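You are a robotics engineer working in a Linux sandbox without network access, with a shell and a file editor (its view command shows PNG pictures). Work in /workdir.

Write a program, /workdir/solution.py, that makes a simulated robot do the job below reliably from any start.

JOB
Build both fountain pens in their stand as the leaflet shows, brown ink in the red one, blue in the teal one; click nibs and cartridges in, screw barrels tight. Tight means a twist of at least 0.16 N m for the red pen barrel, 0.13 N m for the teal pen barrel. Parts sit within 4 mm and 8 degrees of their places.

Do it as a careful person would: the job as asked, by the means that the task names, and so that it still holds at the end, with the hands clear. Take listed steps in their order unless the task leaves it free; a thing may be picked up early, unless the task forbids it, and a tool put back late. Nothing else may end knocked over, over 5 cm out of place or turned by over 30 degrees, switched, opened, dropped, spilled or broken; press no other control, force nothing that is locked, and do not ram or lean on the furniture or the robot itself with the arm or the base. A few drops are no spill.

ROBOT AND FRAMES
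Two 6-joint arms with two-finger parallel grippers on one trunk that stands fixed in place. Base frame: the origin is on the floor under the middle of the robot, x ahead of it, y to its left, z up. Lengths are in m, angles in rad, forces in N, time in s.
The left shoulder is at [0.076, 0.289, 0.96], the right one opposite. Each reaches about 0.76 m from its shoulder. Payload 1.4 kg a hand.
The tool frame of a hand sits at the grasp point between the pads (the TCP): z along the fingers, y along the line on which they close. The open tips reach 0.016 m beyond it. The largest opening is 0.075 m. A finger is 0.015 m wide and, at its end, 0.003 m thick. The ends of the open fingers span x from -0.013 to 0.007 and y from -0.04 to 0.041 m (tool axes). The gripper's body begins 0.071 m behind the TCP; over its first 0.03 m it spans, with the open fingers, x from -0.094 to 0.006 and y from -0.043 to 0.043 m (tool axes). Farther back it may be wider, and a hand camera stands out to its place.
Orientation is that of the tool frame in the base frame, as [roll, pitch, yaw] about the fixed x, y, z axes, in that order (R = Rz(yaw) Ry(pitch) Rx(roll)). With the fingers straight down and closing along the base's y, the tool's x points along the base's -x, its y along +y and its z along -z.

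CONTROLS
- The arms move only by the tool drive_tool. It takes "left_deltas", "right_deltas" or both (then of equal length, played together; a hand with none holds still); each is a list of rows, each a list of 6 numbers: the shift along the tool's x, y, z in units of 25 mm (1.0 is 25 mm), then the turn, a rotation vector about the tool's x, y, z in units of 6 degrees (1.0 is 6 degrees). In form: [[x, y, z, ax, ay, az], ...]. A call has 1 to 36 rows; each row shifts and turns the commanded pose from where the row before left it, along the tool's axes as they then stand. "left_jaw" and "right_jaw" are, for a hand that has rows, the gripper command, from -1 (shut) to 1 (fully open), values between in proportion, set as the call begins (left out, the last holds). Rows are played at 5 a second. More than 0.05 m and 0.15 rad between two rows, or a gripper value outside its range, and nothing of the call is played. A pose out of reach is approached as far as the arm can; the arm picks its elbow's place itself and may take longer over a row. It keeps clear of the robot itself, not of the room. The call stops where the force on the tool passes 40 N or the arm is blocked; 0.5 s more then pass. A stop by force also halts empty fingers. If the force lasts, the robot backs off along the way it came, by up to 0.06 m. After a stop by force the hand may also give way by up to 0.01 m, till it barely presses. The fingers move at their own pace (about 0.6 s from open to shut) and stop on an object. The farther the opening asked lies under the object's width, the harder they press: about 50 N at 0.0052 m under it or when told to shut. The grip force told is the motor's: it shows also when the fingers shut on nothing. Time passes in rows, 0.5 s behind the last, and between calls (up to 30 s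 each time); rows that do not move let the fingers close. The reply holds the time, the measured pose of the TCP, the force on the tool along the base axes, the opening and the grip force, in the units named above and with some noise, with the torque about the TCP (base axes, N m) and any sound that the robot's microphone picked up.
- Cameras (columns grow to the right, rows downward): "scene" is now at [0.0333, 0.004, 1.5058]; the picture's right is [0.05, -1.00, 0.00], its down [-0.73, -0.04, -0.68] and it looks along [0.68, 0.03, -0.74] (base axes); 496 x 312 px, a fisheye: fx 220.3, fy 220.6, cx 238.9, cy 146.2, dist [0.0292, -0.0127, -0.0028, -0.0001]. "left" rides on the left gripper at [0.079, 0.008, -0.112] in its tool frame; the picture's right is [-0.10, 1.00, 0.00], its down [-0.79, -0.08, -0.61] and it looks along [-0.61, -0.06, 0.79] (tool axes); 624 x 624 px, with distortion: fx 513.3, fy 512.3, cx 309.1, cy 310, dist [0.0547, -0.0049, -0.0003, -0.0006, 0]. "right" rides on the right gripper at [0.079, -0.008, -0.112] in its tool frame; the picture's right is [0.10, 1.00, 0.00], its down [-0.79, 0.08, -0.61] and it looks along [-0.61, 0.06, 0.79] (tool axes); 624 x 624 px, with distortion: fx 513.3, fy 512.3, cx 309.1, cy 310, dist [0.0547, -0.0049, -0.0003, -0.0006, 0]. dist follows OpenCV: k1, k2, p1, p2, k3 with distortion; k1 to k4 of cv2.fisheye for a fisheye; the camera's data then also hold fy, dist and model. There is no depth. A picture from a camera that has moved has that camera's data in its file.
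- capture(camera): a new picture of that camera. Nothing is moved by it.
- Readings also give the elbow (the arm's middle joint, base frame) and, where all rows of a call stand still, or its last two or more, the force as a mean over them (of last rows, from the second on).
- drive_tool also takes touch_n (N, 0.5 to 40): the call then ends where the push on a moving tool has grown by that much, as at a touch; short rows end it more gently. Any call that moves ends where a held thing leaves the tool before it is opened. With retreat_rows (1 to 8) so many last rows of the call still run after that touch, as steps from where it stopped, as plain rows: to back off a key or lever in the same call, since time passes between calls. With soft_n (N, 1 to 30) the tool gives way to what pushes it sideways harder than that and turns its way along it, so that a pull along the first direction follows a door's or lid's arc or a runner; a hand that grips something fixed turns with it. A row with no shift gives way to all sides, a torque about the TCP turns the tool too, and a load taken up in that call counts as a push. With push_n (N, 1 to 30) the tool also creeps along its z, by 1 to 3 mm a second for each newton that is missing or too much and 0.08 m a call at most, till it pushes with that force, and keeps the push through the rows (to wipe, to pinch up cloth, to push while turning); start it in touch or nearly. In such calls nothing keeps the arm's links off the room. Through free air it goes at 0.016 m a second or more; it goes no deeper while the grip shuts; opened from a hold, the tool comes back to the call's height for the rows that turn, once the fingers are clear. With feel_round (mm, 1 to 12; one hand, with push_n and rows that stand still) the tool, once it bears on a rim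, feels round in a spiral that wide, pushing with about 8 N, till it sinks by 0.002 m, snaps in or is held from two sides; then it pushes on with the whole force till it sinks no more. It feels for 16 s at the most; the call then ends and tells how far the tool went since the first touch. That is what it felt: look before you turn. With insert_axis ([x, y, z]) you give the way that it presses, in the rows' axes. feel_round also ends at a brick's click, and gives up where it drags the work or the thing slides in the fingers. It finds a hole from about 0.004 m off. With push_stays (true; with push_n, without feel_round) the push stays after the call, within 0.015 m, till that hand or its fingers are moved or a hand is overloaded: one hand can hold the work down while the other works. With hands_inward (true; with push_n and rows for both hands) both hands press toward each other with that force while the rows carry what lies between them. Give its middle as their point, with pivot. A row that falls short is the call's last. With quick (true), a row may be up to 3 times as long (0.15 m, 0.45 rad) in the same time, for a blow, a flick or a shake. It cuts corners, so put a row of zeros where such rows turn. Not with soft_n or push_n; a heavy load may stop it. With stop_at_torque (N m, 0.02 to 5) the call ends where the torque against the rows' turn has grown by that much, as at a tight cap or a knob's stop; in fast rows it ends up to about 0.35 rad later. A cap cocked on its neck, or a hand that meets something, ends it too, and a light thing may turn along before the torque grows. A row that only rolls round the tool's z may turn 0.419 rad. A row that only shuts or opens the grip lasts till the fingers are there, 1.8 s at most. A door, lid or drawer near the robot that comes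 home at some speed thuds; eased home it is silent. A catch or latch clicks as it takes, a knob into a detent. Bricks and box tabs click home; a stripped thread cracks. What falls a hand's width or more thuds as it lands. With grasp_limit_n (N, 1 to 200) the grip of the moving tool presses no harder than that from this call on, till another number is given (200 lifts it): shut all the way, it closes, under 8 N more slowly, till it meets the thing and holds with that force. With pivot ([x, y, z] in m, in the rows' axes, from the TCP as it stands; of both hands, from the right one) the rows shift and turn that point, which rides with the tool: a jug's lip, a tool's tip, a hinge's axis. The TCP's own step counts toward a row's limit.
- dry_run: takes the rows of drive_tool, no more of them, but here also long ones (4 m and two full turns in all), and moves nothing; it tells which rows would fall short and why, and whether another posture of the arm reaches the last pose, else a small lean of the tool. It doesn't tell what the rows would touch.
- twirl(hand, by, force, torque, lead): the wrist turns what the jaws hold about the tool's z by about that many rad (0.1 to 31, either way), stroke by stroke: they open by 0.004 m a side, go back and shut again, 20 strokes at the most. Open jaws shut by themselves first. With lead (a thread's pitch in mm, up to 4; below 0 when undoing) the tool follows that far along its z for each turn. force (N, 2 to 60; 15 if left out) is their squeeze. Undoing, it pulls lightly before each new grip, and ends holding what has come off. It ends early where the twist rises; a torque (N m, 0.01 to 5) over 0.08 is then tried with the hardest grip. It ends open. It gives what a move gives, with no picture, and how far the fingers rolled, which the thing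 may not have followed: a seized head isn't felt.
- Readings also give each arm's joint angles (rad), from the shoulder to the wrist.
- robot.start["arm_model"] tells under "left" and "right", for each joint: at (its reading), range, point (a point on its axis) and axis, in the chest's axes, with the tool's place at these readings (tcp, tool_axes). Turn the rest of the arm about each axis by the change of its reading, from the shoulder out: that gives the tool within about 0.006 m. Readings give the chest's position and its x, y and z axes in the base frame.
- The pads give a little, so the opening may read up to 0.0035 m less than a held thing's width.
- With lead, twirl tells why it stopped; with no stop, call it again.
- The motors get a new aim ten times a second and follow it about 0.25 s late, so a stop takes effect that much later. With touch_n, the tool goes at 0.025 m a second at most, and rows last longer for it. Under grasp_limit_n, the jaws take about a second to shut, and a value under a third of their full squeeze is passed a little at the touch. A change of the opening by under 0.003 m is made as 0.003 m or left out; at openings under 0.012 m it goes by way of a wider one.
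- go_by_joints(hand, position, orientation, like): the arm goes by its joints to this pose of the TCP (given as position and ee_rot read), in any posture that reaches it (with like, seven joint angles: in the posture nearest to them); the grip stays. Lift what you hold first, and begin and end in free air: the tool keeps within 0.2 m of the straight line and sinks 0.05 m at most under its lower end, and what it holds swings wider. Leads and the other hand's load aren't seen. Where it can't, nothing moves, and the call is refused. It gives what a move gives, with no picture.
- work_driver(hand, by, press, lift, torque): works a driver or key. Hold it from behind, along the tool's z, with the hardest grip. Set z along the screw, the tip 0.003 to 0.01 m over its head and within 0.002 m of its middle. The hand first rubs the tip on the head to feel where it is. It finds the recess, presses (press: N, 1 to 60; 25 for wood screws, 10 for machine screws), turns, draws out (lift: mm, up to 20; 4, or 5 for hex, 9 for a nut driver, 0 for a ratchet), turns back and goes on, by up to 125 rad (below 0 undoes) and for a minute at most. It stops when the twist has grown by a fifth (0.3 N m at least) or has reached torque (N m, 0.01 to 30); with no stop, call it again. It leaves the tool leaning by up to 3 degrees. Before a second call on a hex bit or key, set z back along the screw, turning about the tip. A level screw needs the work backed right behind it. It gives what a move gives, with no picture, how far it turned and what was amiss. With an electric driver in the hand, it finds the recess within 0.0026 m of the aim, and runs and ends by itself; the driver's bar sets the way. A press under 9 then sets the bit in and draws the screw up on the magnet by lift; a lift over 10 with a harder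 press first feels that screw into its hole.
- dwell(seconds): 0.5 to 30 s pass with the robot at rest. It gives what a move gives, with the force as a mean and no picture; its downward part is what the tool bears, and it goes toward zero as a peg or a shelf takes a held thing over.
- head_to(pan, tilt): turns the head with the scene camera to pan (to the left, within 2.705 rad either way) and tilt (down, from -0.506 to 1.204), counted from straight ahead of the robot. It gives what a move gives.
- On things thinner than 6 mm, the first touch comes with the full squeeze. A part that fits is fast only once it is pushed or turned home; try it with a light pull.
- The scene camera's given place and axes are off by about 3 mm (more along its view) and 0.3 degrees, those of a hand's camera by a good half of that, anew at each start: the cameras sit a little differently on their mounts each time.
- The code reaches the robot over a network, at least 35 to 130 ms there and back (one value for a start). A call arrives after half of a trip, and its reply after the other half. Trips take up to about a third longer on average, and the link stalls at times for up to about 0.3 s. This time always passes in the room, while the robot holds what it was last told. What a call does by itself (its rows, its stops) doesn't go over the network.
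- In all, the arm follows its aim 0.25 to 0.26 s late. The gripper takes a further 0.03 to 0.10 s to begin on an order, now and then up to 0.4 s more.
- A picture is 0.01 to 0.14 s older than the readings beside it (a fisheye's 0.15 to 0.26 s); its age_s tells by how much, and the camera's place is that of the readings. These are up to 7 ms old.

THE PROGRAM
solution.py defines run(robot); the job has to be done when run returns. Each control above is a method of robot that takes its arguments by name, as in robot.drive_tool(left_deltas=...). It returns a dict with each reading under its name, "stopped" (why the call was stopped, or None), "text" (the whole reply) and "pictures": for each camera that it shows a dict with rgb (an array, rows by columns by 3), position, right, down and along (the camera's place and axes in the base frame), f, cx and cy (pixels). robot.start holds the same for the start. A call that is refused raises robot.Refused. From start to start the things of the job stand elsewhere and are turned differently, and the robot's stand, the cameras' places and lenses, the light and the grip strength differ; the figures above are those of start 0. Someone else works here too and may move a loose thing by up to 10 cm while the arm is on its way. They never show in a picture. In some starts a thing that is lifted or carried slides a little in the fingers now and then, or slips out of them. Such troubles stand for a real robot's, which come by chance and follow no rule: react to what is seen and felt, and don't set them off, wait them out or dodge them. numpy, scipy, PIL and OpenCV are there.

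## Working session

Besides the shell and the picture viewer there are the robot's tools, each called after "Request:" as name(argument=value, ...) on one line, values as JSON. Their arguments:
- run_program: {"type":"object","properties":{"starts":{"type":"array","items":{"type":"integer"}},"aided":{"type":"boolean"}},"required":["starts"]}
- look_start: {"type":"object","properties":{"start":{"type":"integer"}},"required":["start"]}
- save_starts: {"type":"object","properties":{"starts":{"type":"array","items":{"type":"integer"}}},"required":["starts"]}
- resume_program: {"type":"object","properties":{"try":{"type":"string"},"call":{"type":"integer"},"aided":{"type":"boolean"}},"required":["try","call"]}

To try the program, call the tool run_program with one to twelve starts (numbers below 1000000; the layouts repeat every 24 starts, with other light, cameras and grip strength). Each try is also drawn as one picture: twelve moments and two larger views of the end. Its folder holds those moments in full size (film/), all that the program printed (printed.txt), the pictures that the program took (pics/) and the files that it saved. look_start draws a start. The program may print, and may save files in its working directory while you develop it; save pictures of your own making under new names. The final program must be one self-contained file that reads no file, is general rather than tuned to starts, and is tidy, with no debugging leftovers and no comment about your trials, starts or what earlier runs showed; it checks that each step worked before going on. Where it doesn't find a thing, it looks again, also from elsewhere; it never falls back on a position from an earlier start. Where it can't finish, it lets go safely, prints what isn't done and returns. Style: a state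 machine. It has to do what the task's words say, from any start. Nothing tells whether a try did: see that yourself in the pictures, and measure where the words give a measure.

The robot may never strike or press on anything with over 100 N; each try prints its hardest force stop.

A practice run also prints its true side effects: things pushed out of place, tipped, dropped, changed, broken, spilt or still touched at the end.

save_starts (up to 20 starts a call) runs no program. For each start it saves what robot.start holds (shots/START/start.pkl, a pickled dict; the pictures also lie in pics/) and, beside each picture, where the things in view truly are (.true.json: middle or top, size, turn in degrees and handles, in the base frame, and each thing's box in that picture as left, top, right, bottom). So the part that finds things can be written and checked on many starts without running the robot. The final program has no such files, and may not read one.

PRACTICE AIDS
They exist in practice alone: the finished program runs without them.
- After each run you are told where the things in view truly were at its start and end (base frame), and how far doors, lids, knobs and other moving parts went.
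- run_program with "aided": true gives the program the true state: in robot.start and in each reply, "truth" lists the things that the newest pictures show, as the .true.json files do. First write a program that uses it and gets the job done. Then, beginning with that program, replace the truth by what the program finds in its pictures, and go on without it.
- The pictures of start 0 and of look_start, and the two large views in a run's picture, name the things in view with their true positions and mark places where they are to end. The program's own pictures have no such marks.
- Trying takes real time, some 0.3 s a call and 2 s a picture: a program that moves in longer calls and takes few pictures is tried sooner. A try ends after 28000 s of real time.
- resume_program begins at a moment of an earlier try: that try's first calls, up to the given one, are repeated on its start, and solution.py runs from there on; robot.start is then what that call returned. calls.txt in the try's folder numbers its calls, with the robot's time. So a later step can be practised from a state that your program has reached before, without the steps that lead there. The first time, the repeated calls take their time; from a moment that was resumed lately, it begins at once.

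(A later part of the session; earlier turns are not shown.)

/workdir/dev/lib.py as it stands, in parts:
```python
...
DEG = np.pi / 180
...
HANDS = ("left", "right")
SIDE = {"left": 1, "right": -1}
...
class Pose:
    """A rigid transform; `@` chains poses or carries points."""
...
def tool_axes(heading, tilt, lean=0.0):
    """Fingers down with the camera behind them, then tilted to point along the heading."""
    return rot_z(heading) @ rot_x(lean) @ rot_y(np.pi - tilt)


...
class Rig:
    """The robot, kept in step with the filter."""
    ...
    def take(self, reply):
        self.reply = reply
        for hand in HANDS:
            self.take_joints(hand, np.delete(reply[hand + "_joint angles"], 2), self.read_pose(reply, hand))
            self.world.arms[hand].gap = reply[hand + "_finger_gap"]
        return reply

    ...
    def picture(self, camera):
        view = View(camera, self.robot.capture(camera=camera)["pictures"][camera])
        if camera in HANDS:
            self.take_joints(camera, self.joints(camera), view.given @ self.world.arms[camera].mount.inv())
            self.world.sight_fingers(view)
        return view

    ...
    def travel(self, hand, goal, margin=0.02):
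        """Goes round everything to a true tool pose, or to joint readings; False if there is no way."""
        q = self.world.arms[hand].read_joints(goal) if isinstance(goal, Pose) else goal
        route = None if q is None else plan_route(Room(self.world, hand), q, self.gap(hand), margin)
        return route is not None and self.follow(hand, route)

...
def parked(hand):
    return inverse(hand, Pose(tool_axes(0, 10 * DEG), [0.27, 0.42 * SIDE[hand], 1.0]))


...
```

```bash
cd /workdir/dev; cat x0.py x2.py x3.py x4.py; cat bx.sh mk.sh log.py sim.py
```

```text
import pickle,time
np.set_printoptions(precision=3,suppress=True,linewidth=170)
INK_SEAT=0.051
class X:
    def __init__(s,robot):
        s.robot=robot; s.rig=Rig(robot); s.w=s.rig.world; s.n=0; s.P={}; s.truth={}; s.dump=[]
        s.truth['pen leaflet']={'centre':[0.647,-0.041,0.87],'yaw':-96,'tilt':0}
        s.tr(robot.start)
    def tr(s,r):
        for t in r.get('truth',[]):
            n=t['name']+(('L' if t['centre'][1]>0.02 else 'R') if 'holder' in t['name'] else '')
            s.truth[n]=t
    def setup(s,home=()):
        rig,w=s.rig,s.w
        for h in HANDS: rig.travel(h,parked(h))
        rig.take(s.robot.head_to(pan=0,tilt=1.0)); s.scene=rig.picture('scene'); s.tr(s.robot.L[-1][2])
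        def pose(n,extra=0): t=s.truth[n]; return Pose(rot_z((t['yaw']+extra)*DEG),t['centre'][:2]+[TABLE])
        s.stand=Thing('stand',STAND); w.put(s.stand,None,pose('pen stand',180),[0,0,0.3*DEG],[.3*MM,.3*MM,0])
        w.scenery.append((LEAFLET,pose('pen leaflet',90)))
        for c,ink,n in((RED,BLUE,'L'),(TEAL,BROWN,'R')):
            ho=Thing('holder'+n,HOLDER); w.put(ho,None,pose('pen part holder'+n),[0,0,0.3*DEG],[.3*MM,.3*MM,0]); s.P[ho.name]=ho
            for k,col,sh,x,z in(('ink',ink,cartridge_shape(ink),-25,34),('cap',c,cap_shape(c),25,24),('barrel',c,barrel_shape(c),75,46)):
                t=s.P[k,col]=Thing(k+str(col),sh,col); w.put(t,ho,Pose(p=[x*MM,0,z*MM]),[.5*DEG,.5*DEG,0],[.4*MM,.4*MM,.3*MM],pivot=0.01)
            s.P['nib',c]=Thing('nib%d'%c,nib_shape(c),c)
        for k,c in home:
            pen={BROWN:RED,BLUE:TEAL}.get(c,c)
            par,p={'cap':(s.stand,[SOCKET_X[pen],0,8*MM]),'nib':(s.P['cap',pen],[0,0,21*MM]),'ink':(s.P['nib',pen],[0,0,INK_SEAT]),'barrel':(s.P['nib',pen],[0,0,56*MM])}[k]
            w.put(s.P[k,c],par,Pose(p=p),[.5*DEG,.5*DEG,0],[.3*MM,.3*MM,.3*MM],pivot=0.02)
        for c in(RED,TEAL):
            n=s.P['nib',c]
            if n.local is None:
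                sc,p=spot_lying(w,s.scene,n); print('nib',c,sc,p.along(.031),bearing(p.axis)/DEG)
                w.put(n,None,p,np.array([1,1,10])*DEG,np.array([5,5,.3])*MM,.031)
    def spot(s,part):
        w=s.w; w.forget(part); sc,p=spot_lying(w,s.view,part)
        ok=p is not None and w.adopt(s.view,part,p,np.array([1.5,1.5,10])*DEG,np.array([10,10,.3])*MM)
        print('spot',sc,ok,part.share,ok and (part.local.along(.031),bearing(part.local.axis)/DEG))
    def lying_options(s,part,height,tilts,pose=None):
        w=s.w; pose=pose or w.pose(part); out=[]
        for h in HANDS:
            G=[g for t in tilts for l in(0,10,-10,20,-20) for g in[lying_grip(h,t*DEG,l*DEG,height,part.shape.radius)] if g]
            sc=rate_poses(Room(w,h,[part],True,True),[[g.tool(pose),g.tool(pose,0.04)] for g in G],2*part.shape.radius+12*MM,[])
            out+=[(a-abs(np.sin(g.spin))*0.8,g) for a,g in zip(sc,G) if a>0]
        out.sort(key=lambda o:-o[0]); print([(round(a,2),g.hand,round(g.tilt/DEG),round(g.spin/DEG),round(g.pad/MM,1)) for a,g in out[:12]])
        return [g for a,g in out]
    def take(s,part,g,gap,lying=False,force=200,grab=True):
        rig,w=s.rig,s.w; h=g.hand
        at=lambda b=0:g.tool(w.pose(part),b)
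        rig.jaw(h,gap+10*MM)
        print(rig.travel(h,at(0.07))); s.say(h,'far',at(0.07)); s.look(h,'far')
        if lying: s.spot(part)
        rig.jaw(h,gap)
        rig.slide(h,at(0.025)); s.look(h,'near'); s.say(h,'near',at(0.025))
        print(rig.settle(h,at(0.025),tolerance=1.5*MM,slack=(at().axis,3)))
        rig.slide(h,at(0.004 if lying else 0)); s.look(h,'at'); s.say(h,'at',at())
        print(rig.settle(h,at(0.004 if lying else 0),tolerance=1.2*MM)); s.say(h,'at',at())
        if lying: rig.slide(h,at(-0.003),free=False); s.say(h,'touch',at()); s.look(h,'touch')
        rig.jaw(h,0,force); s.say(h,'shut',at())
        if grab:
            w.hand_over(part,h,g.height); w.doubt(part,np.array([3,3,3])*DEG,np.array([1,3,1.5])*MM)
            for k in (-0.01,0.01): w.constrain(part,g.height+k,EY,0,0.2*MM)
    def lift(s,part,g,lift):
        rig,w=s.rig,s.w; h=g.hand; goal=w.tool(h).shifted(lift*UP)
        rig.slide(h,goal,free=False); s.say(h,'lift',goal)
        w.doubt(part,np.array([0.1,2,0.1])*DEG,np.array([1,0.1,1])*MM)
        s.look(h,'held'); print('in hand',part.local.along(g.height)/MM,part.local.axis,np.degrees(np.arctan2(-part.local.axis[0],-part.local.axis[2])))
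    def standing_grip(s,part,height,tilts,hands=HANDS,pad=0):
        w=s.w; pose=w.pose(part); out=[]
        for h in hands:
            G=[Grip(h,t*DEG,a*DEG,height,pad) for t in tilts for a in range(-180,180,10)]
            sc=rate_poses(Room(w,h,w.family(part)+[part.parent],True),[[g.tool(pose),g.tool(pose,0.025),g.tool(pose,0.05)] for g in G],2*part.shape.radius+16*MM,[])
            out+=[(a+0.1*np.cos(g.spin-bearing(pose.p-arm_base(h)))-0.01*tilts.index(round(g.tilt/DEG)),g) for a,g in zip(sc,G) if a>0]
        a,g=max(out,key=lambda o:o[0]); print('grip',a,g.hand,g.tilt/DEG,g.spin/DEG); return g
    def let_go(s,part,h,base,gap=0.034):
        rig,w=s.rig,s.w
        rig.jaw(h,gap); s.say(h,'open')
        if part.parent==h: w.hand_over(part,base,0.02)
        w.doubt(part,2*DEG,np.array([1,1,3])*MM)
        rig.slide(h,w.tool(h)@Pose(p=[0,0,-0.05]))
    def look(s,h,tag=''):
        w=s.w; v=s.rig.picture(h); s.tr(s.robot.L[-1][2]); T0=w.tool(h); seen=w.observe(v); T1=w.tool(h); s.n+=1
        print(' look',s.n,h,tag,'d',((T1.p-T0.p)/MM).round(1),(vec_of(T1.R@T0.R.T)/DEG).round(2),' '.join('%s:%.2f'%(k.name,k.share) for k in seen))
        im=np.clip(v.image[:,:,::-1],0,255).astype(np.uint8).copy(); e=w.edges(v,w.things)
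        if len(e):
            sh,f=v.find_edges(e,2.0)
            for u,d,k in zip(e.uv,sh,f): cv2.circle(im,tuple(np.round(u*8).astype(int)),6,(0,255,0) if k and abs(d)<1.3 else (255,0,255),-1,cv2.LINE_AA,3)
        im=im[::-1,::-1].copy(); cv2.putText(im,'%d %s'%(s.n,tag),(5,25),0,0.8,(0,255,255),2); cv2.imwrite('o%03d.jpg'%s.n,im)
        s.dump.append((s.n,h,tag,w.eye(v).R,w.eye(v).p,[(k.name,w.pose(k).R,w.pose(k).p) for k in w.things],{a:(w.tool(a).R,w.tool(a).p) for a in HANDS}))
        pickle.dump(s.dump,open('dump.pkl','wb'))
        s.view=v
        return seen
    def say(s,h,tag,goal=None,point=(0,0,0)):
        r=s.rig.reply; s.tr(r); m=''
        if goal is not None:
            a,b=s.rig.miss(h,goal,point); m='miss %s %s'%((a/MM).round(1),(b/DEG).round(1))
        snd={k:v for k,v in r.items() if k not in('t','text','truth','taken') and not any(k.startswith(p) for p in('left','right','chest','head','pictures','stop','arm_model'))}
        print(tag,'call',len([1 for l in s.robot.L if l[0] not in('note','start')]),m,'F',r[h+'_ft_force'],r[h+'_torque'],'gap',r[h+'_finger_gap'],r[h+'_grasp_force'],snd or '')
    def best(s,h,poses_of,gap,touching=(),load=None,need=3*MM,spins=range(-180,180,10)):
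        sc=rate_poses(Room(s.w,h,touching,without_other_arm=True),[poses_of(a*DEG) for a in spins],gap,load,need)
        out=np.array([np.cos(bearing(poses_of(a*DEG)[0].R[:,0]*-1)-bearing(poses_of(0)[0].p-arm_base(h))) for a in spins])
        i=np.argmax(sc+0.1*out); print('best spin',spins[i],sc[i]); return spins[i]*DEG
    def pick(s,h,part,height,tilt,lift,force=200):
        rig,w=s.rig,s.w; d=2*part.shape.radius; gap=d+18*MM
        def at(spin): return w.pose(part)@Pose(tool_axes(spin,tilt),height*UP)
        def back(T,k): return T@Pose(p=[0,0,-k])
        spin=s.best(h,lambda a:[at(a),back(at(a),0.02),back(at(a),0.05),at(a).shifted(lift*UP)],gap,[part])
        rig.jaw(h,gap)
        print(rig.travel(h,back(at(spin),0.07))); s.say(h,'far',back(at(spin),0.07)); s.look(h,'far')
        rig.slide(h,back(at(spin),0.028)); s.say(h,'near',back(at(spin),0.028)); s.look(h,'near')
        print(rig.settle(h,back(at(spin),0.028),tolerance=1.5*MM)); s.say(h,'near',back(at(spin),0.028))
        rig.slide(h,at(spin)); s.say(h,'at',at(spin)); s.look(h,'at')
        print(rig.settle(h,at(spin))); s.say(h,'at',at(spin))
        rig.jaw(h,0,force); s.say(h,'shut',at(spin))
        start=at(spin)
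        w.hand_over(part,h,height); w.doubt(part,np.array([3,2,2])*DEG,np.array([1,3,1])*MM)
        for k in (-0.01,0.01): w.constrain(part,height+k,EY,0,0.2*MM)
        goal=start.shifted(lift*UP)
        for i in range(4):
            rig.slide(h,start.shifted(lift*UP*(i+1)/4),free=False); s.say(h,'lift',start.shifted(lift*UP*(i+1)/4))
        w.doubt(part,np.array([0.1,1,0.1])*DEG,np.array([1,0.1,1])*MM)
        s.look(h,'held'); print('in hand',part.local.along(height)/MM,part.local.axis,np.degrees(np.arctan2(-part.local.axis[0],-part.local.axis[2])))
    def tool_for(s,h,part,target,heading):
        ax=part.local.axis; R=rot_between(rot_z(0)@tool_axes(heading,np.arctan2(-ax[0],-ax[2]))@ax,target.axis)@tool_axes(heading,np.arctan2(-ax[0],-ax[2]))
        return Pose(R,target.p-R@part.local.p)
    def align(s,h,part,seat,entry,touching,low=0):
        rig,w=s.rig,s.w; o=OTHER[h]
        def at(hd,up): return s.tool_for(h,part,seat().shifted(up*UP),hd)
        hd=s.best(h,lambda a:[at(a,low),at(a,entry+0.02)],rig.gap(h)+8*MM,touching)
        print(rig.travel(h,at(hd,entry+0.02))); s.say(h,'over',at(hd,entry+0.02)); s.look(h,'over')
        tip=seat().along(entry); own=unit((tip-w.tool(h)@w.arms[h].mount.p)*[1,1,0])
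        V=viewpoints(w,o,np.array([tip,tip+0.02*UP,tip+0.04*UP]),lambda r:1.5*norm(np.cross(r,unit(np.cross(own,UP))*0+own))*(1-0.5*r[2]**2)-2*max(0,0.3+r[2]))
        rig.jaw(o,FULL_GAP)
        for v in V[:5]:
            if rig.travel(o,v): break
        s.look(o,'side')
        for up in(0.008,0.003):
            rig.slide(h,at(hd,entry+up)); s.say(h,'slid',at(hd,entry+up),part.local.p); s.look(h,'al'); s.look(o,'al')
            print(rig.settle(h,at(hd,entry+up),part.local.p,0.7*MM,(UP,4))); s.say(h,'settled',at(hd,entry+up),part.local.p)
        print('in hand',part.local.along(0.047)/MM,part.local.axis,np.sqrt(np.diag(w.spread(part,s.stand,tip)))/MM)
        return lambda up:at(hd,up)
    def press(s,h,goal,point,forces,name):
        rig=s.rig; sv=rig.servos[h]; arm=s.w.arms[h]
        q=arm.read_joints(goal); way=np.sign(q-arm.read_joints(goal.shifted(0.005*UP)))
        for F in forces:
            rig.send(h,[q+sv.lead(way)*(F>0)+rig.load_lead(h,q,point,-F*UP)],rest=2); s.say(h,'press %g'%F,goal,point); s.tell(name)
    def tell(s,*names):
        for n in names:
            t=s.truth.get(n); print('    ',n,t and (t['centre'],t['yaw'],t['tilt'],{k:v for k,v in t.items() if k not in('name','centre','size','yaw','tilt','foot_top_z','box')} or ''))
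    def peek(s,*names):
        s.tr(s.robot.capture(camera='scene')); s.tell(*names)
def main(robot):
    x=X(robot); x.setup([('cap',RED),('cap',TEAL)]); rig,w=x.rig,x.w
    for c,name in((TEAL,'teal nib section'),(RED,'red nib section')):
        nib,cap=x.P['nib',c],x.P['cap',c]
        G=x.lying_options(nib,46*MM,(60,65,70,-50,-55,-60,-65,-70))
        if not G: continue
        g=G[0]; h=g.hand
        x.take(nib,g,0.028,True); x.lift(nib,g,0.05)
        at=x.align(h,nib,lambda:w.pose(cap)@Pose(p=[0,0,21*MM]),39*MM,[cap,x.stand],low=10*MM)
        for up in(32,22,14,10):
            rig.slide(h,at(up*MM),free=False); x.say(h,'down %d'%up,at(up*MM),nib.local.p)
        x.look(OTHER[h],'in'); x.tell(name)
        x.let_go(nib,h,cap,0.028); w.put(nib,cap,Pose(p=[0,0,24*MM]),[2*DEG,2*DEG,0],[.5*MM,.5*MM,3*MM],0.04)
        x.look(h,'after'); x.look(OTHER[h],'after'); print(nib.local.p/MM,nib.local.axis); x.tell(name)
        for a in HANDS: rig.travel(a,parked(a))
        g=x.standing_grip(nib,54*MM,(25,15,35)); h=g.hand
        x.take(nib,g,0.032,grab=False)
        goal=g.tool(w.pose(cap)@Pose(p=[0,0,21*MM]))
        x.press(h,goal,np.zeros(3),(3,6,9,12,15,18,21,24,27,30,15,0),name); x.look(h,'pressed'); x.tell(name)
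        x.let_go(nib,h,cap); x.look(h,'after'); print(nib.local.p/MM,nib.local.axis); x.tell(name)
        rig.travel(h,parked(h))
def main(robot):
    x=X(robot); x.setup([('cap',RED),('cap',TEAL),('nib',RED)]); rig,w=x.rig,x.w
    nib,cap=x.P['nib',RED],x.P['cap',RED]; name='red nib section'
    g=x.standing_grip(nib,43.5*MM,(15,25),['left'],16*MM); h=g.hand
    x.take(nib,g,0.032,grab=False); x.look(h,'shut')
    goal=g.tool(w.pose(cap)@Pose(p=[0,0,21*MM]))
    x.press(h,goal,np.array([0,0,.012]),(3,7,11,15,19,23,27,31,15,0),name); x.look(h,'pressed'); x.tell(name)
    for up in(4,8,12):
        rig.slide(h,goal.shifted(up*MM*UP),free=False); x.say(h,'pull %d'%up,goal); x.tell(name,'red desk pen cap')
    x.look(h,'pulled'); x.tell(name,'red desk pen cap')
    x.press(h,goal,np.array([0,0,.012]),(0,8,0),name)
    x.let_go(nib,h,cap); x.look(h,'after'); print(nib.local.p/MM,nib.local.axis); x.tell(name,'red desk pen cap')
    rig.travel(h,parked(h))
    ink=x.P['ink',BROWN]; name='brown ink cartridge'
    g=x.standing_grip(ink,26*MM,(25,),['right'],14*MM); h=g.hand
    x.take(ink,g,0.024); x.lift(ink,g,0.03)
    at=x.align(h,ink,lambda:w.pose(nib)@Pose(p=[0,0,46*MM]),16*MM,[cap,nib,x.stand],low=0)
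    for up in(14,11,8,5,2,0):
        rig.slide(h,at(up*MM),free=False); x.say(h,'down %d'%up,at(up*MM),ink.local.p); x.tell(name)
    x.look(OTHER[h],'in'); x.tell(name)
    x.press(h,at(0),ink.local.p,(3,7,11,15,19,23,27,31,15,0),name); x.look(OTHER[h],'pressed'); x.tell(name)
    x.let_go(ink,h,nib); x.look(h,'after'); x.look(OTHER[h],'after'); print(ink.local.p/MM,ink.local.axis); x.tell(name,'red nib section')
    for a in HANDS: rig.travel(a,parked(a))
def main(robot):
    x=X(robot); x.setup([('cap',RED),('cap',TEAL),('nib',RED),('ink',BROWN)]); rig,w=x.rig,x.w
    nib,cap,ink,bar=x.P['nib',RED],x.P['cap',RED],x.P['ink',BROWN],x.P['barrel',RED]; name='red pen barrel'
    g=x.standing_grip(bar,42*MM,(0,5,10),['left'],0); h=g.hand
    x.take(bar,g,0.032); x.lift(bar,g,0.03)
    at=x.align(h,bar,lambda:w.pose(nib)@Pose(p=[0,0,52*MM]),37*MM,[cap,nib,ink,x.stand],low=0)
    for up in(30,22,14,11,8,5):
        rig.slide(h,at(up*MM),free=False); x.say(h,'down %d'%up,at(up*MM),bar.local.p); x.tell(name)
    x.look(OTHER[h],'in'); x.tell(name,'red nib section','red desk pen cap')
    sv,arm=rig.servos[h],w.arms[h]; base=w.pose(x.stand)@np.array([.045,0,0])
    def turn(T0,a0,a1,F,dz=0):
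        path=[arm.read_joints(T0.turned(rot_z(-a*DEG),base).shifted(dz*UP)) for a in np.linspace(a0,a1,int(abs(a1-a0)/7)+2)[1:]]
        if any(q is None or joint_margin(q)<0.03 for q in path): return False
        aims=sv.aims_along(rig.joints(h),path)[0][-len(path):]
        return rig.send(h,[a+rig.load_lead(h,q,np.zeros(3),-F*UP) for a,q in zip(aims,path)],rest=2)
    T0=at(8*MM); a=0
    for k in range(4):
        while turn(T0,a,a+25,5):
            a+=25; x.say(h,'turn %d'%a,T0.turned(rot_z(-a*DEG),base)); print('     lead',np.degrees(sv.aim-rig.joints(h)).round(2)); x.tell(name,'red nib section','red desk pen cap')
            if a>=100: break
        x.look(OTHER[h],'turned')
        if k==3: break
        rig.jaw(h,0.03); x.tell(name)
        turn(T0,a,-75,0); a=-75; x.say(h,'back',T0.turned(rot_z(-a*DEG),base))
        rig.jaw(h,0,200)
    x.let_go(bar,h,nib); x.look(OTHER[h],'after'); x.tell(name,'red nib section')
    for a in HANDS: rig.travel(a,parked(a))
#!/bin/bash
cd /workdir/dev; ./mk.sh; cat lib.py x0.py "$@" log.py > ../solution.py; python3 -m py_compile ../solution.py; rm -rf ../__pycache__
#!/bin/bash
cd /workdir/dev; cat src/*.py > lib.py
class Log:
    def __init__(s,robot):
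        s._r=robot; s.start=robot.start; s.Refused=robot.Refused; s.L=[('start',{},s._strip(robot.start))]
    def _strip(s,r):
        d=dict(r); d['pictures']={c:{k:v for k,v in p.items() if k!='rgb'} for c,p in r.get('pictures',{}).items()}; return d
    def __getattr__(s,n):
        f=getattr(s._r,n)
        def g(**k):
            r=f(**k); s.L.append((n,k,s._strip(r))); return r
        return g
    def note(s,*a): s.L.append(('note',a,{}))
    def save(s): pickle.dump(s.L,open('log.pkl','wb'))
def run(robot):
    robot=Log(robot)
    try: main(robot)
    finally: robot.save()
import pickle,json,glob
from lib import *
np.set_printoptions(precision=3,suppress=True,linewidth=170)
def truth(n):
    T={}
    for f in sorted(glob.glob(f'/workdir/shots/{n}/pics/*.true.json')):
        for t in json.load(open(f))['things']: T[t['name']+(('L' if t['centre'][1]>0.05 else 'R') if 'holder' in t['name'] else '')]=t
    return T
MOUNTS={h:Pose(np.array([[-.1*SIDE[h],1,0],[-.79,-.08*SIDE[h],-.61],[-.61,-.06*SIDE[h],.79]]).T,[.079,.008*SIDE[h],-.112]) for h in HANDS}
def world(n,home=()):
    T=truth(n); w=World(MOUNTS); P={}
    for h in HANDS: w.joints_read(h,parked(h))
    def pose(n,extra=0): t=T[n]; return Pose(rot_z((t['yaw']+extra)*DEG),t['centre'][:2]+[TABLE])
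    P['stand']=Thing('stand',STAND); w.put(P['stand'],None,pose('pen stand',180),0,0)
    if 'pen leaflet' in T: w.scenery.append((LEAFLET,pose('pen leaflet',90)))
    for c,ink,k in((RED,BLUE,'L'),(TEAL,BROWN,'R')):
        P['nib',c]=Thing('nib',nib_shape(c),c)
        if 'pen part holder'+k not in T: print('no holder',n,k); T['pen part holder'+k]={'centre':[.45,.25 if k=='L' else -.2,0],'yaw':0}
        ho=Thing('holder'+k,HOLDER); w.put(ho,None,pose('pen part holder'+k),0,0); P[ho.name]=ho
        for kk,col,sh,x,z in(('ink',ink,cartridge_shape(ink),-25,34),('cap',c,cap_shape(c),25,24),('barrel',c,barrel_shape(c),75,46)):
            P[kk,col]=Thing(kk,sh,col); w.put(P[kk,col],ho,Pose(p=[x*MM,0,z*MM]),0,0)
    for k,c in home:
        pen={BROWN:RED,BLUE:TEAL}.get(c,c)
        par,p={'cap':(P['stand'],[SOCKET_X[pen],0,8*MM]),'nib':(P['cap',pen],[0,0,21*MM]),'ink':(P['nib',pen],[0,0,.051]),'barrel':(P['nib',pen],[0,0,52*MM])}[k]
        w.put(P[k,c],par,Pose(p=p),0,0)
    return w,P,T
ALL=[(k,c) for k in('cap','nib') for c in(RED,TEAL)]+[('ink',BROWN),('ink',BLUE),('barrel',RED),('barrel',TEAL)]
```

View /workdir/start0/pics/000_scene.png

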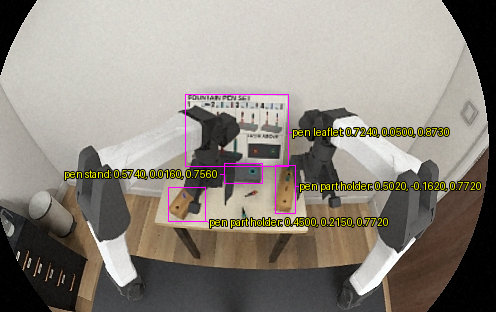

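```bash
cd /workdir; cat dev/lay.py; export OMP_NUM_THREADS=1; cd dev; python3 lay.py | head -80; ls ../runs; ls ../shots/3 ../shots/3/pics; cat data.py om.py z.py mont.py
```

```text
import json,pickle
for s in range(24):
    T={}
    for c in ('scene','left','right'):
        for t in json.load(open(f'shots/{s}/pics/000_{c}.true.json'))['things']:
            T[(t['name'],tuple(t['centre']))]=t
    d=pickle.load(open(f'shots/{s}/start.pkl','rb'))
    print('start',s,d['left_position'],d['right_position'],d['head pan, tilt'],d['chest position'])
    for k in sorted(T):
        t=T[k]; print('   ',t['name'].ljust(20),t['centre'],t['size'],t['yaw'],t['tilt'],t['foot_top_z'], {a:b for a,b in t.items() if a not in('name','centre','size','yaw','tilt','foot_top_z','box')})
002_start1
004_start0
005_start0
006_start21
007_start21
008_start21
009_start21
010_start21
011_start21
012_start21
013_start21
014_start21
015_start21
../shots/3:
pics
start.pkl

../shots/3/pics:
000_left.json
000_left.png
000_left.true.json
000_right.json
000_right.png
000_right.true.json
000_scene.json
000_scene.png
000_scene.true.json
import pickle,glob,json,cv2,numpy as np,os
def load(run):
    run=glob.glob(f'/workdir/runs/{run}*')[0]
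    L=pickle.load(open(run+'/log.pkl','rb'))
    files={c:sorted(glob.glob(f'{run}/pics/*_{c}.png')) for c in('left','right','scene')}
    idx={c:0 for c in files}; shots=[]; last=None
    for n,k,r in L:
        if 'left_position' in r: last=r
        for c,p in r.get('pictures',{}).items():
            f=files[c][idx[c]]; idx[c]+=1
            p=dict(p); p['file']=f
            shots.append(dict(cam=c,pic=p,r=last,truth=r.get('truth')))
    return L,shots
def rgb(s):
    p=dict(s['pic']); p['rgb']=cv2.imread(p['file'])[:,:,::-1].copy(); return p
import sys,glob,cv2
from mont import mont
run=glob.glob(f'/workdir/runs/{sys.argv[1]}*')[0]
cols=int(sys.argv[2]); sc=float(sys.argv[3])
mont([cv2.imread(f'{run}/o{int(n):03d}.jpg') for n in sys.argv[4:]],cols,sc)
# zoom on a world point in looks of a run: z.py RUN x y z halfsize_mm n...
import sys,glob,pickle,json,cv2,numpy as np
from lib import *
from mont import mont
import data
def looks(run):
    L,shots=data.load(run); d=pickle.load(open(glob.glob(f'/workdir/runs/{run}*')[0]+'/dump.pkl','rb'))
    hs=[s for s in shots if s['cam']!='scene']
    return hs[len(hs)-len(d):],d
def crop(shot,dump,pt,half,size=420,hand=False):
    v=View(shot['cam'],data.rgb(shot)); eye=Pose(dump[3],dump[4]); P=eye.inv()@pt; c=v.pixels(P); r=half/P[2]*v.focal[0]
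    k=size/(2*r); M=np.array([[-k,0,size/2+k*c[0]],[0,-k,size/2+k*c[1]]])
    im=cv2.warpAffine(cv2.imread(shot['pic']['file']),M,(size,size),flags=cv2.INTER_CUBIC)
    return im,lambda p:(v.pixels(eye.inv()@p)@M[:,:2].T+M[:,2])
if __name__=='__main__':
    hs,d=looks(sys.argv[1]); pt=np.array(sys.argv[2:5],float); ims=[]
    for n in map(int,sys.argv[6:]):
        im,_=crop(hs[n-1],d[n-1],pt,float(sys.argv[5])*MM); cv2.putText(im,'%d %s'%(n,d[n-1][2]),(5,25),0,0.8,(0,255,255),2); ims.append(im)
    mont(ims,min(4,len(ims)))
import cv2,glob,numpy as np,sys
def mont(ims,cols=3,scale=1.0,out='/workdir/dev/m.png'):
    ims=[cv2.resize(i,None,fx=scale,fy=scale,interpolation=cv2.INTER_AREA if scale<1 else cv2.INTER_CUBIC) for i in ims]
    H=max(i.shape[0] for i in ims);W=max(i.shape[1] for i in ims)
    rows=(len(ims)+cols-1)//cols
    M=np.zeros((rows*H,cols*W,3),np.uint8)
    for k,i in enumerate(ims): M[k//cols*H:k//cols*H+i.shape[0],k%cols*W:k%cols*W+i.shape[1]]=i
    cv2.imwrite(out,M)
if __name__=='__main__':
    cols=int(sys.argv[1]);sc=float(sys.argv[2]);ims=[]
    for f in sys.argv[3:]:
        im=cv2.imread(f)
        if 'scene' not in f and 'film' not in f: im=im[::-1,::-1].copy()
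        cv2.putText(im,f.split('/')[-1][:-4],(5,25),0,0.9,(0,255,255),2); ims.append(im)
    mont(ims,cols,sc)Traceback (most recent call last):
  File "/workdir/dev/lay.py", line 5, in <module>
    for t in json.load(open(f'shots/{s}/pics/000_{c}.true.json'))['things']:
                       ~~~~^^^^^^^^^^^^^^^^^^^^^^^^^^^^^^^^^^^^^
FileNotFoundError: [Errno 2] No such file or directory: 'shots/0/pics/000_scene.true.json'
```

```bash
cd /workdir; export OMP_NUM_THREADS=1; python3 dev/lay.py | grep start; cat > dev/x7.py <<'E'
def main(robot):
    rig=Rig(robot); w=rig.world
    for h in HANDS: print(rig.travel(h,parked(h)))
    rig.take(robot.head_to(pan=0,tilt=1.0))
    print(list(rig.reply['pictures']))
    rig.picture('scene')
    for h in HANDS:
        print(rig.travel(h,Pose(tool_axes(-SIDE[h]*35*DEG,12*DEG),[0.27,0.36*SIDE[h],1.03])))
        rig.picture(h)
    rig.take(robot.head_to(pan=0.25,tilt=1.15))
    rig.picture('scene')
E
dev/bx.sh x7.py
```

```text
start 0 [0.3245, 0.0911, 0.966] [0.3469, -0.19, 0.9656] [0.051, 0.826] [-0.0002, 0.0001, 0.9601]
start 1 [0.2729, 0.4461, 1.0128] [0.2886, -0.1695, 0.997] [0.496, 1.033] [-0.0001, 0.0, 0.96]
start 2 [0.2908, 0.4082, 0.9649] [0.2954, -0.2641, 0.9653] [-0.473, 1.182] [0.0, -0.0, 0.9601]
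start 3 [0.271, 0.0484, 0.9995] [0.3573, -0.253, 0.9661] [0.37, 1.201] [0.0001, -0.0001, 0.9599]
start 4 [0.3229, 0.0945, 0.9678] [0.2828, -0.1767, 1.029] [0.185, 0.873] [0.0, 0.0001, 0.9598]
start 5 [0.2917, 0.4149, 0.9621] [0.3223, -0.229, 1.0086] [-0.108, 0.639] [-0.0001, -0.0001, 0.9601]
start 6 [0.3171, 0.1031, 0.9674] [0.2926, -0.1551, 0.9912] [0.262, 1.201] [-0.0001, -0.0, 0.96]
start 7 [0.2627, 0.464, 0.9617] [0.3153, -0.1021, 0.9662] [0.192, 0.88] [-0.0001, -0.0, 0.96]
start 8 [0.2883, 0.4206, 0.9634] [0.2754, -0.1878, 1.0193] [0.209, 0.972] [-0.0002, 0.0, 0.9599]
start 9 [0.2584, 0.475, 1.0199] [0.2987, -0.1456, 1.0028] [0.129, 0.794] [-0.0, 0.0003, 0.9598]
start 10 [0.2727, 0.4459, 1.0064] [0.2463, -0.4747, 0.9634] [0.358, 0.641] [-0.0001, 0.0001, 0.96]
start 11 [0.2754, 0.4468, 0.9629] [0.2822, -0.1766, 1.0147] [0.56, 0.941] [0.0, -0.0001, 0.96]
start 12 [0.2607, 0.0967, 1.0131] [0.3041, -0.1364, 0.9664] [-0.232, 1.035] [-0.0001, 0.0001, 0.96]
start 13 [0.2939, 0.4091, 0.9646] [0.309, -0.2493, 1.0209] [-0.396, 1.187] [-0.0, -0.0, 0.96]
start 14 [0.3107, 0.1184, 0.9672] [0.3054, -0.1311, 0.9665] [-0.286, 1.201] [-0.0001, 0.0001, 0.96]
start 15 [0.283, 0.424, 0.9627] [0.313, -0.2438, 1.0038] [-0.284, 1.031] [-0.0001, 0.0, 0.9601]
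start 16 [0.3084, 0.1236, 0.9662] [0.3012, -0.1421, 0.966] [0.691, 0.96] [0.0001, -0.0001, 0.9599]
start 17 [0.2617, 0.4654, 1.0169] [0.3011, -0.1442, 1.0061] [-0.347, 1.08] [-0.0001, 0.0, 0.9601]
start 18 [0.3006, 0.3947, 0.9639] [0.3179, -0.2802, 1.0245] [0.232, 1.011] [-0.0, 0.0002, 0.96]
start 19 [0.3149, 0.1098, 0.9672] [0.2964, -0.1498, 1.0104] [0.295, 0.911] [-0.0002, -0.0001, 0.9599]
start 20 [0.2878, 0.4149, 0.9944] [0.2855, -0.1697, 1.0119] [0.394, 1.201] [-0.0, -0.0, 0.96]
start 21 [0.2865, 0.4212, 0.9631] [0.3153, -0.2374, 1.0157] [-0.178, 1.201] [0.0, -0.0001, 0.96]
start 22 [0.3493, 0.1952, 0.9669] [0.2977, -0.1476, 1.0057] [0.012, 0.791] [-0.0, -0.0002, 0.9601]
start 23 [0.2677, 0.0658, 0.9667] [0.2956, -0.1554, 1.0242] [-0.438, 1.201] [0.0001, 0.0001, 0.96]
```

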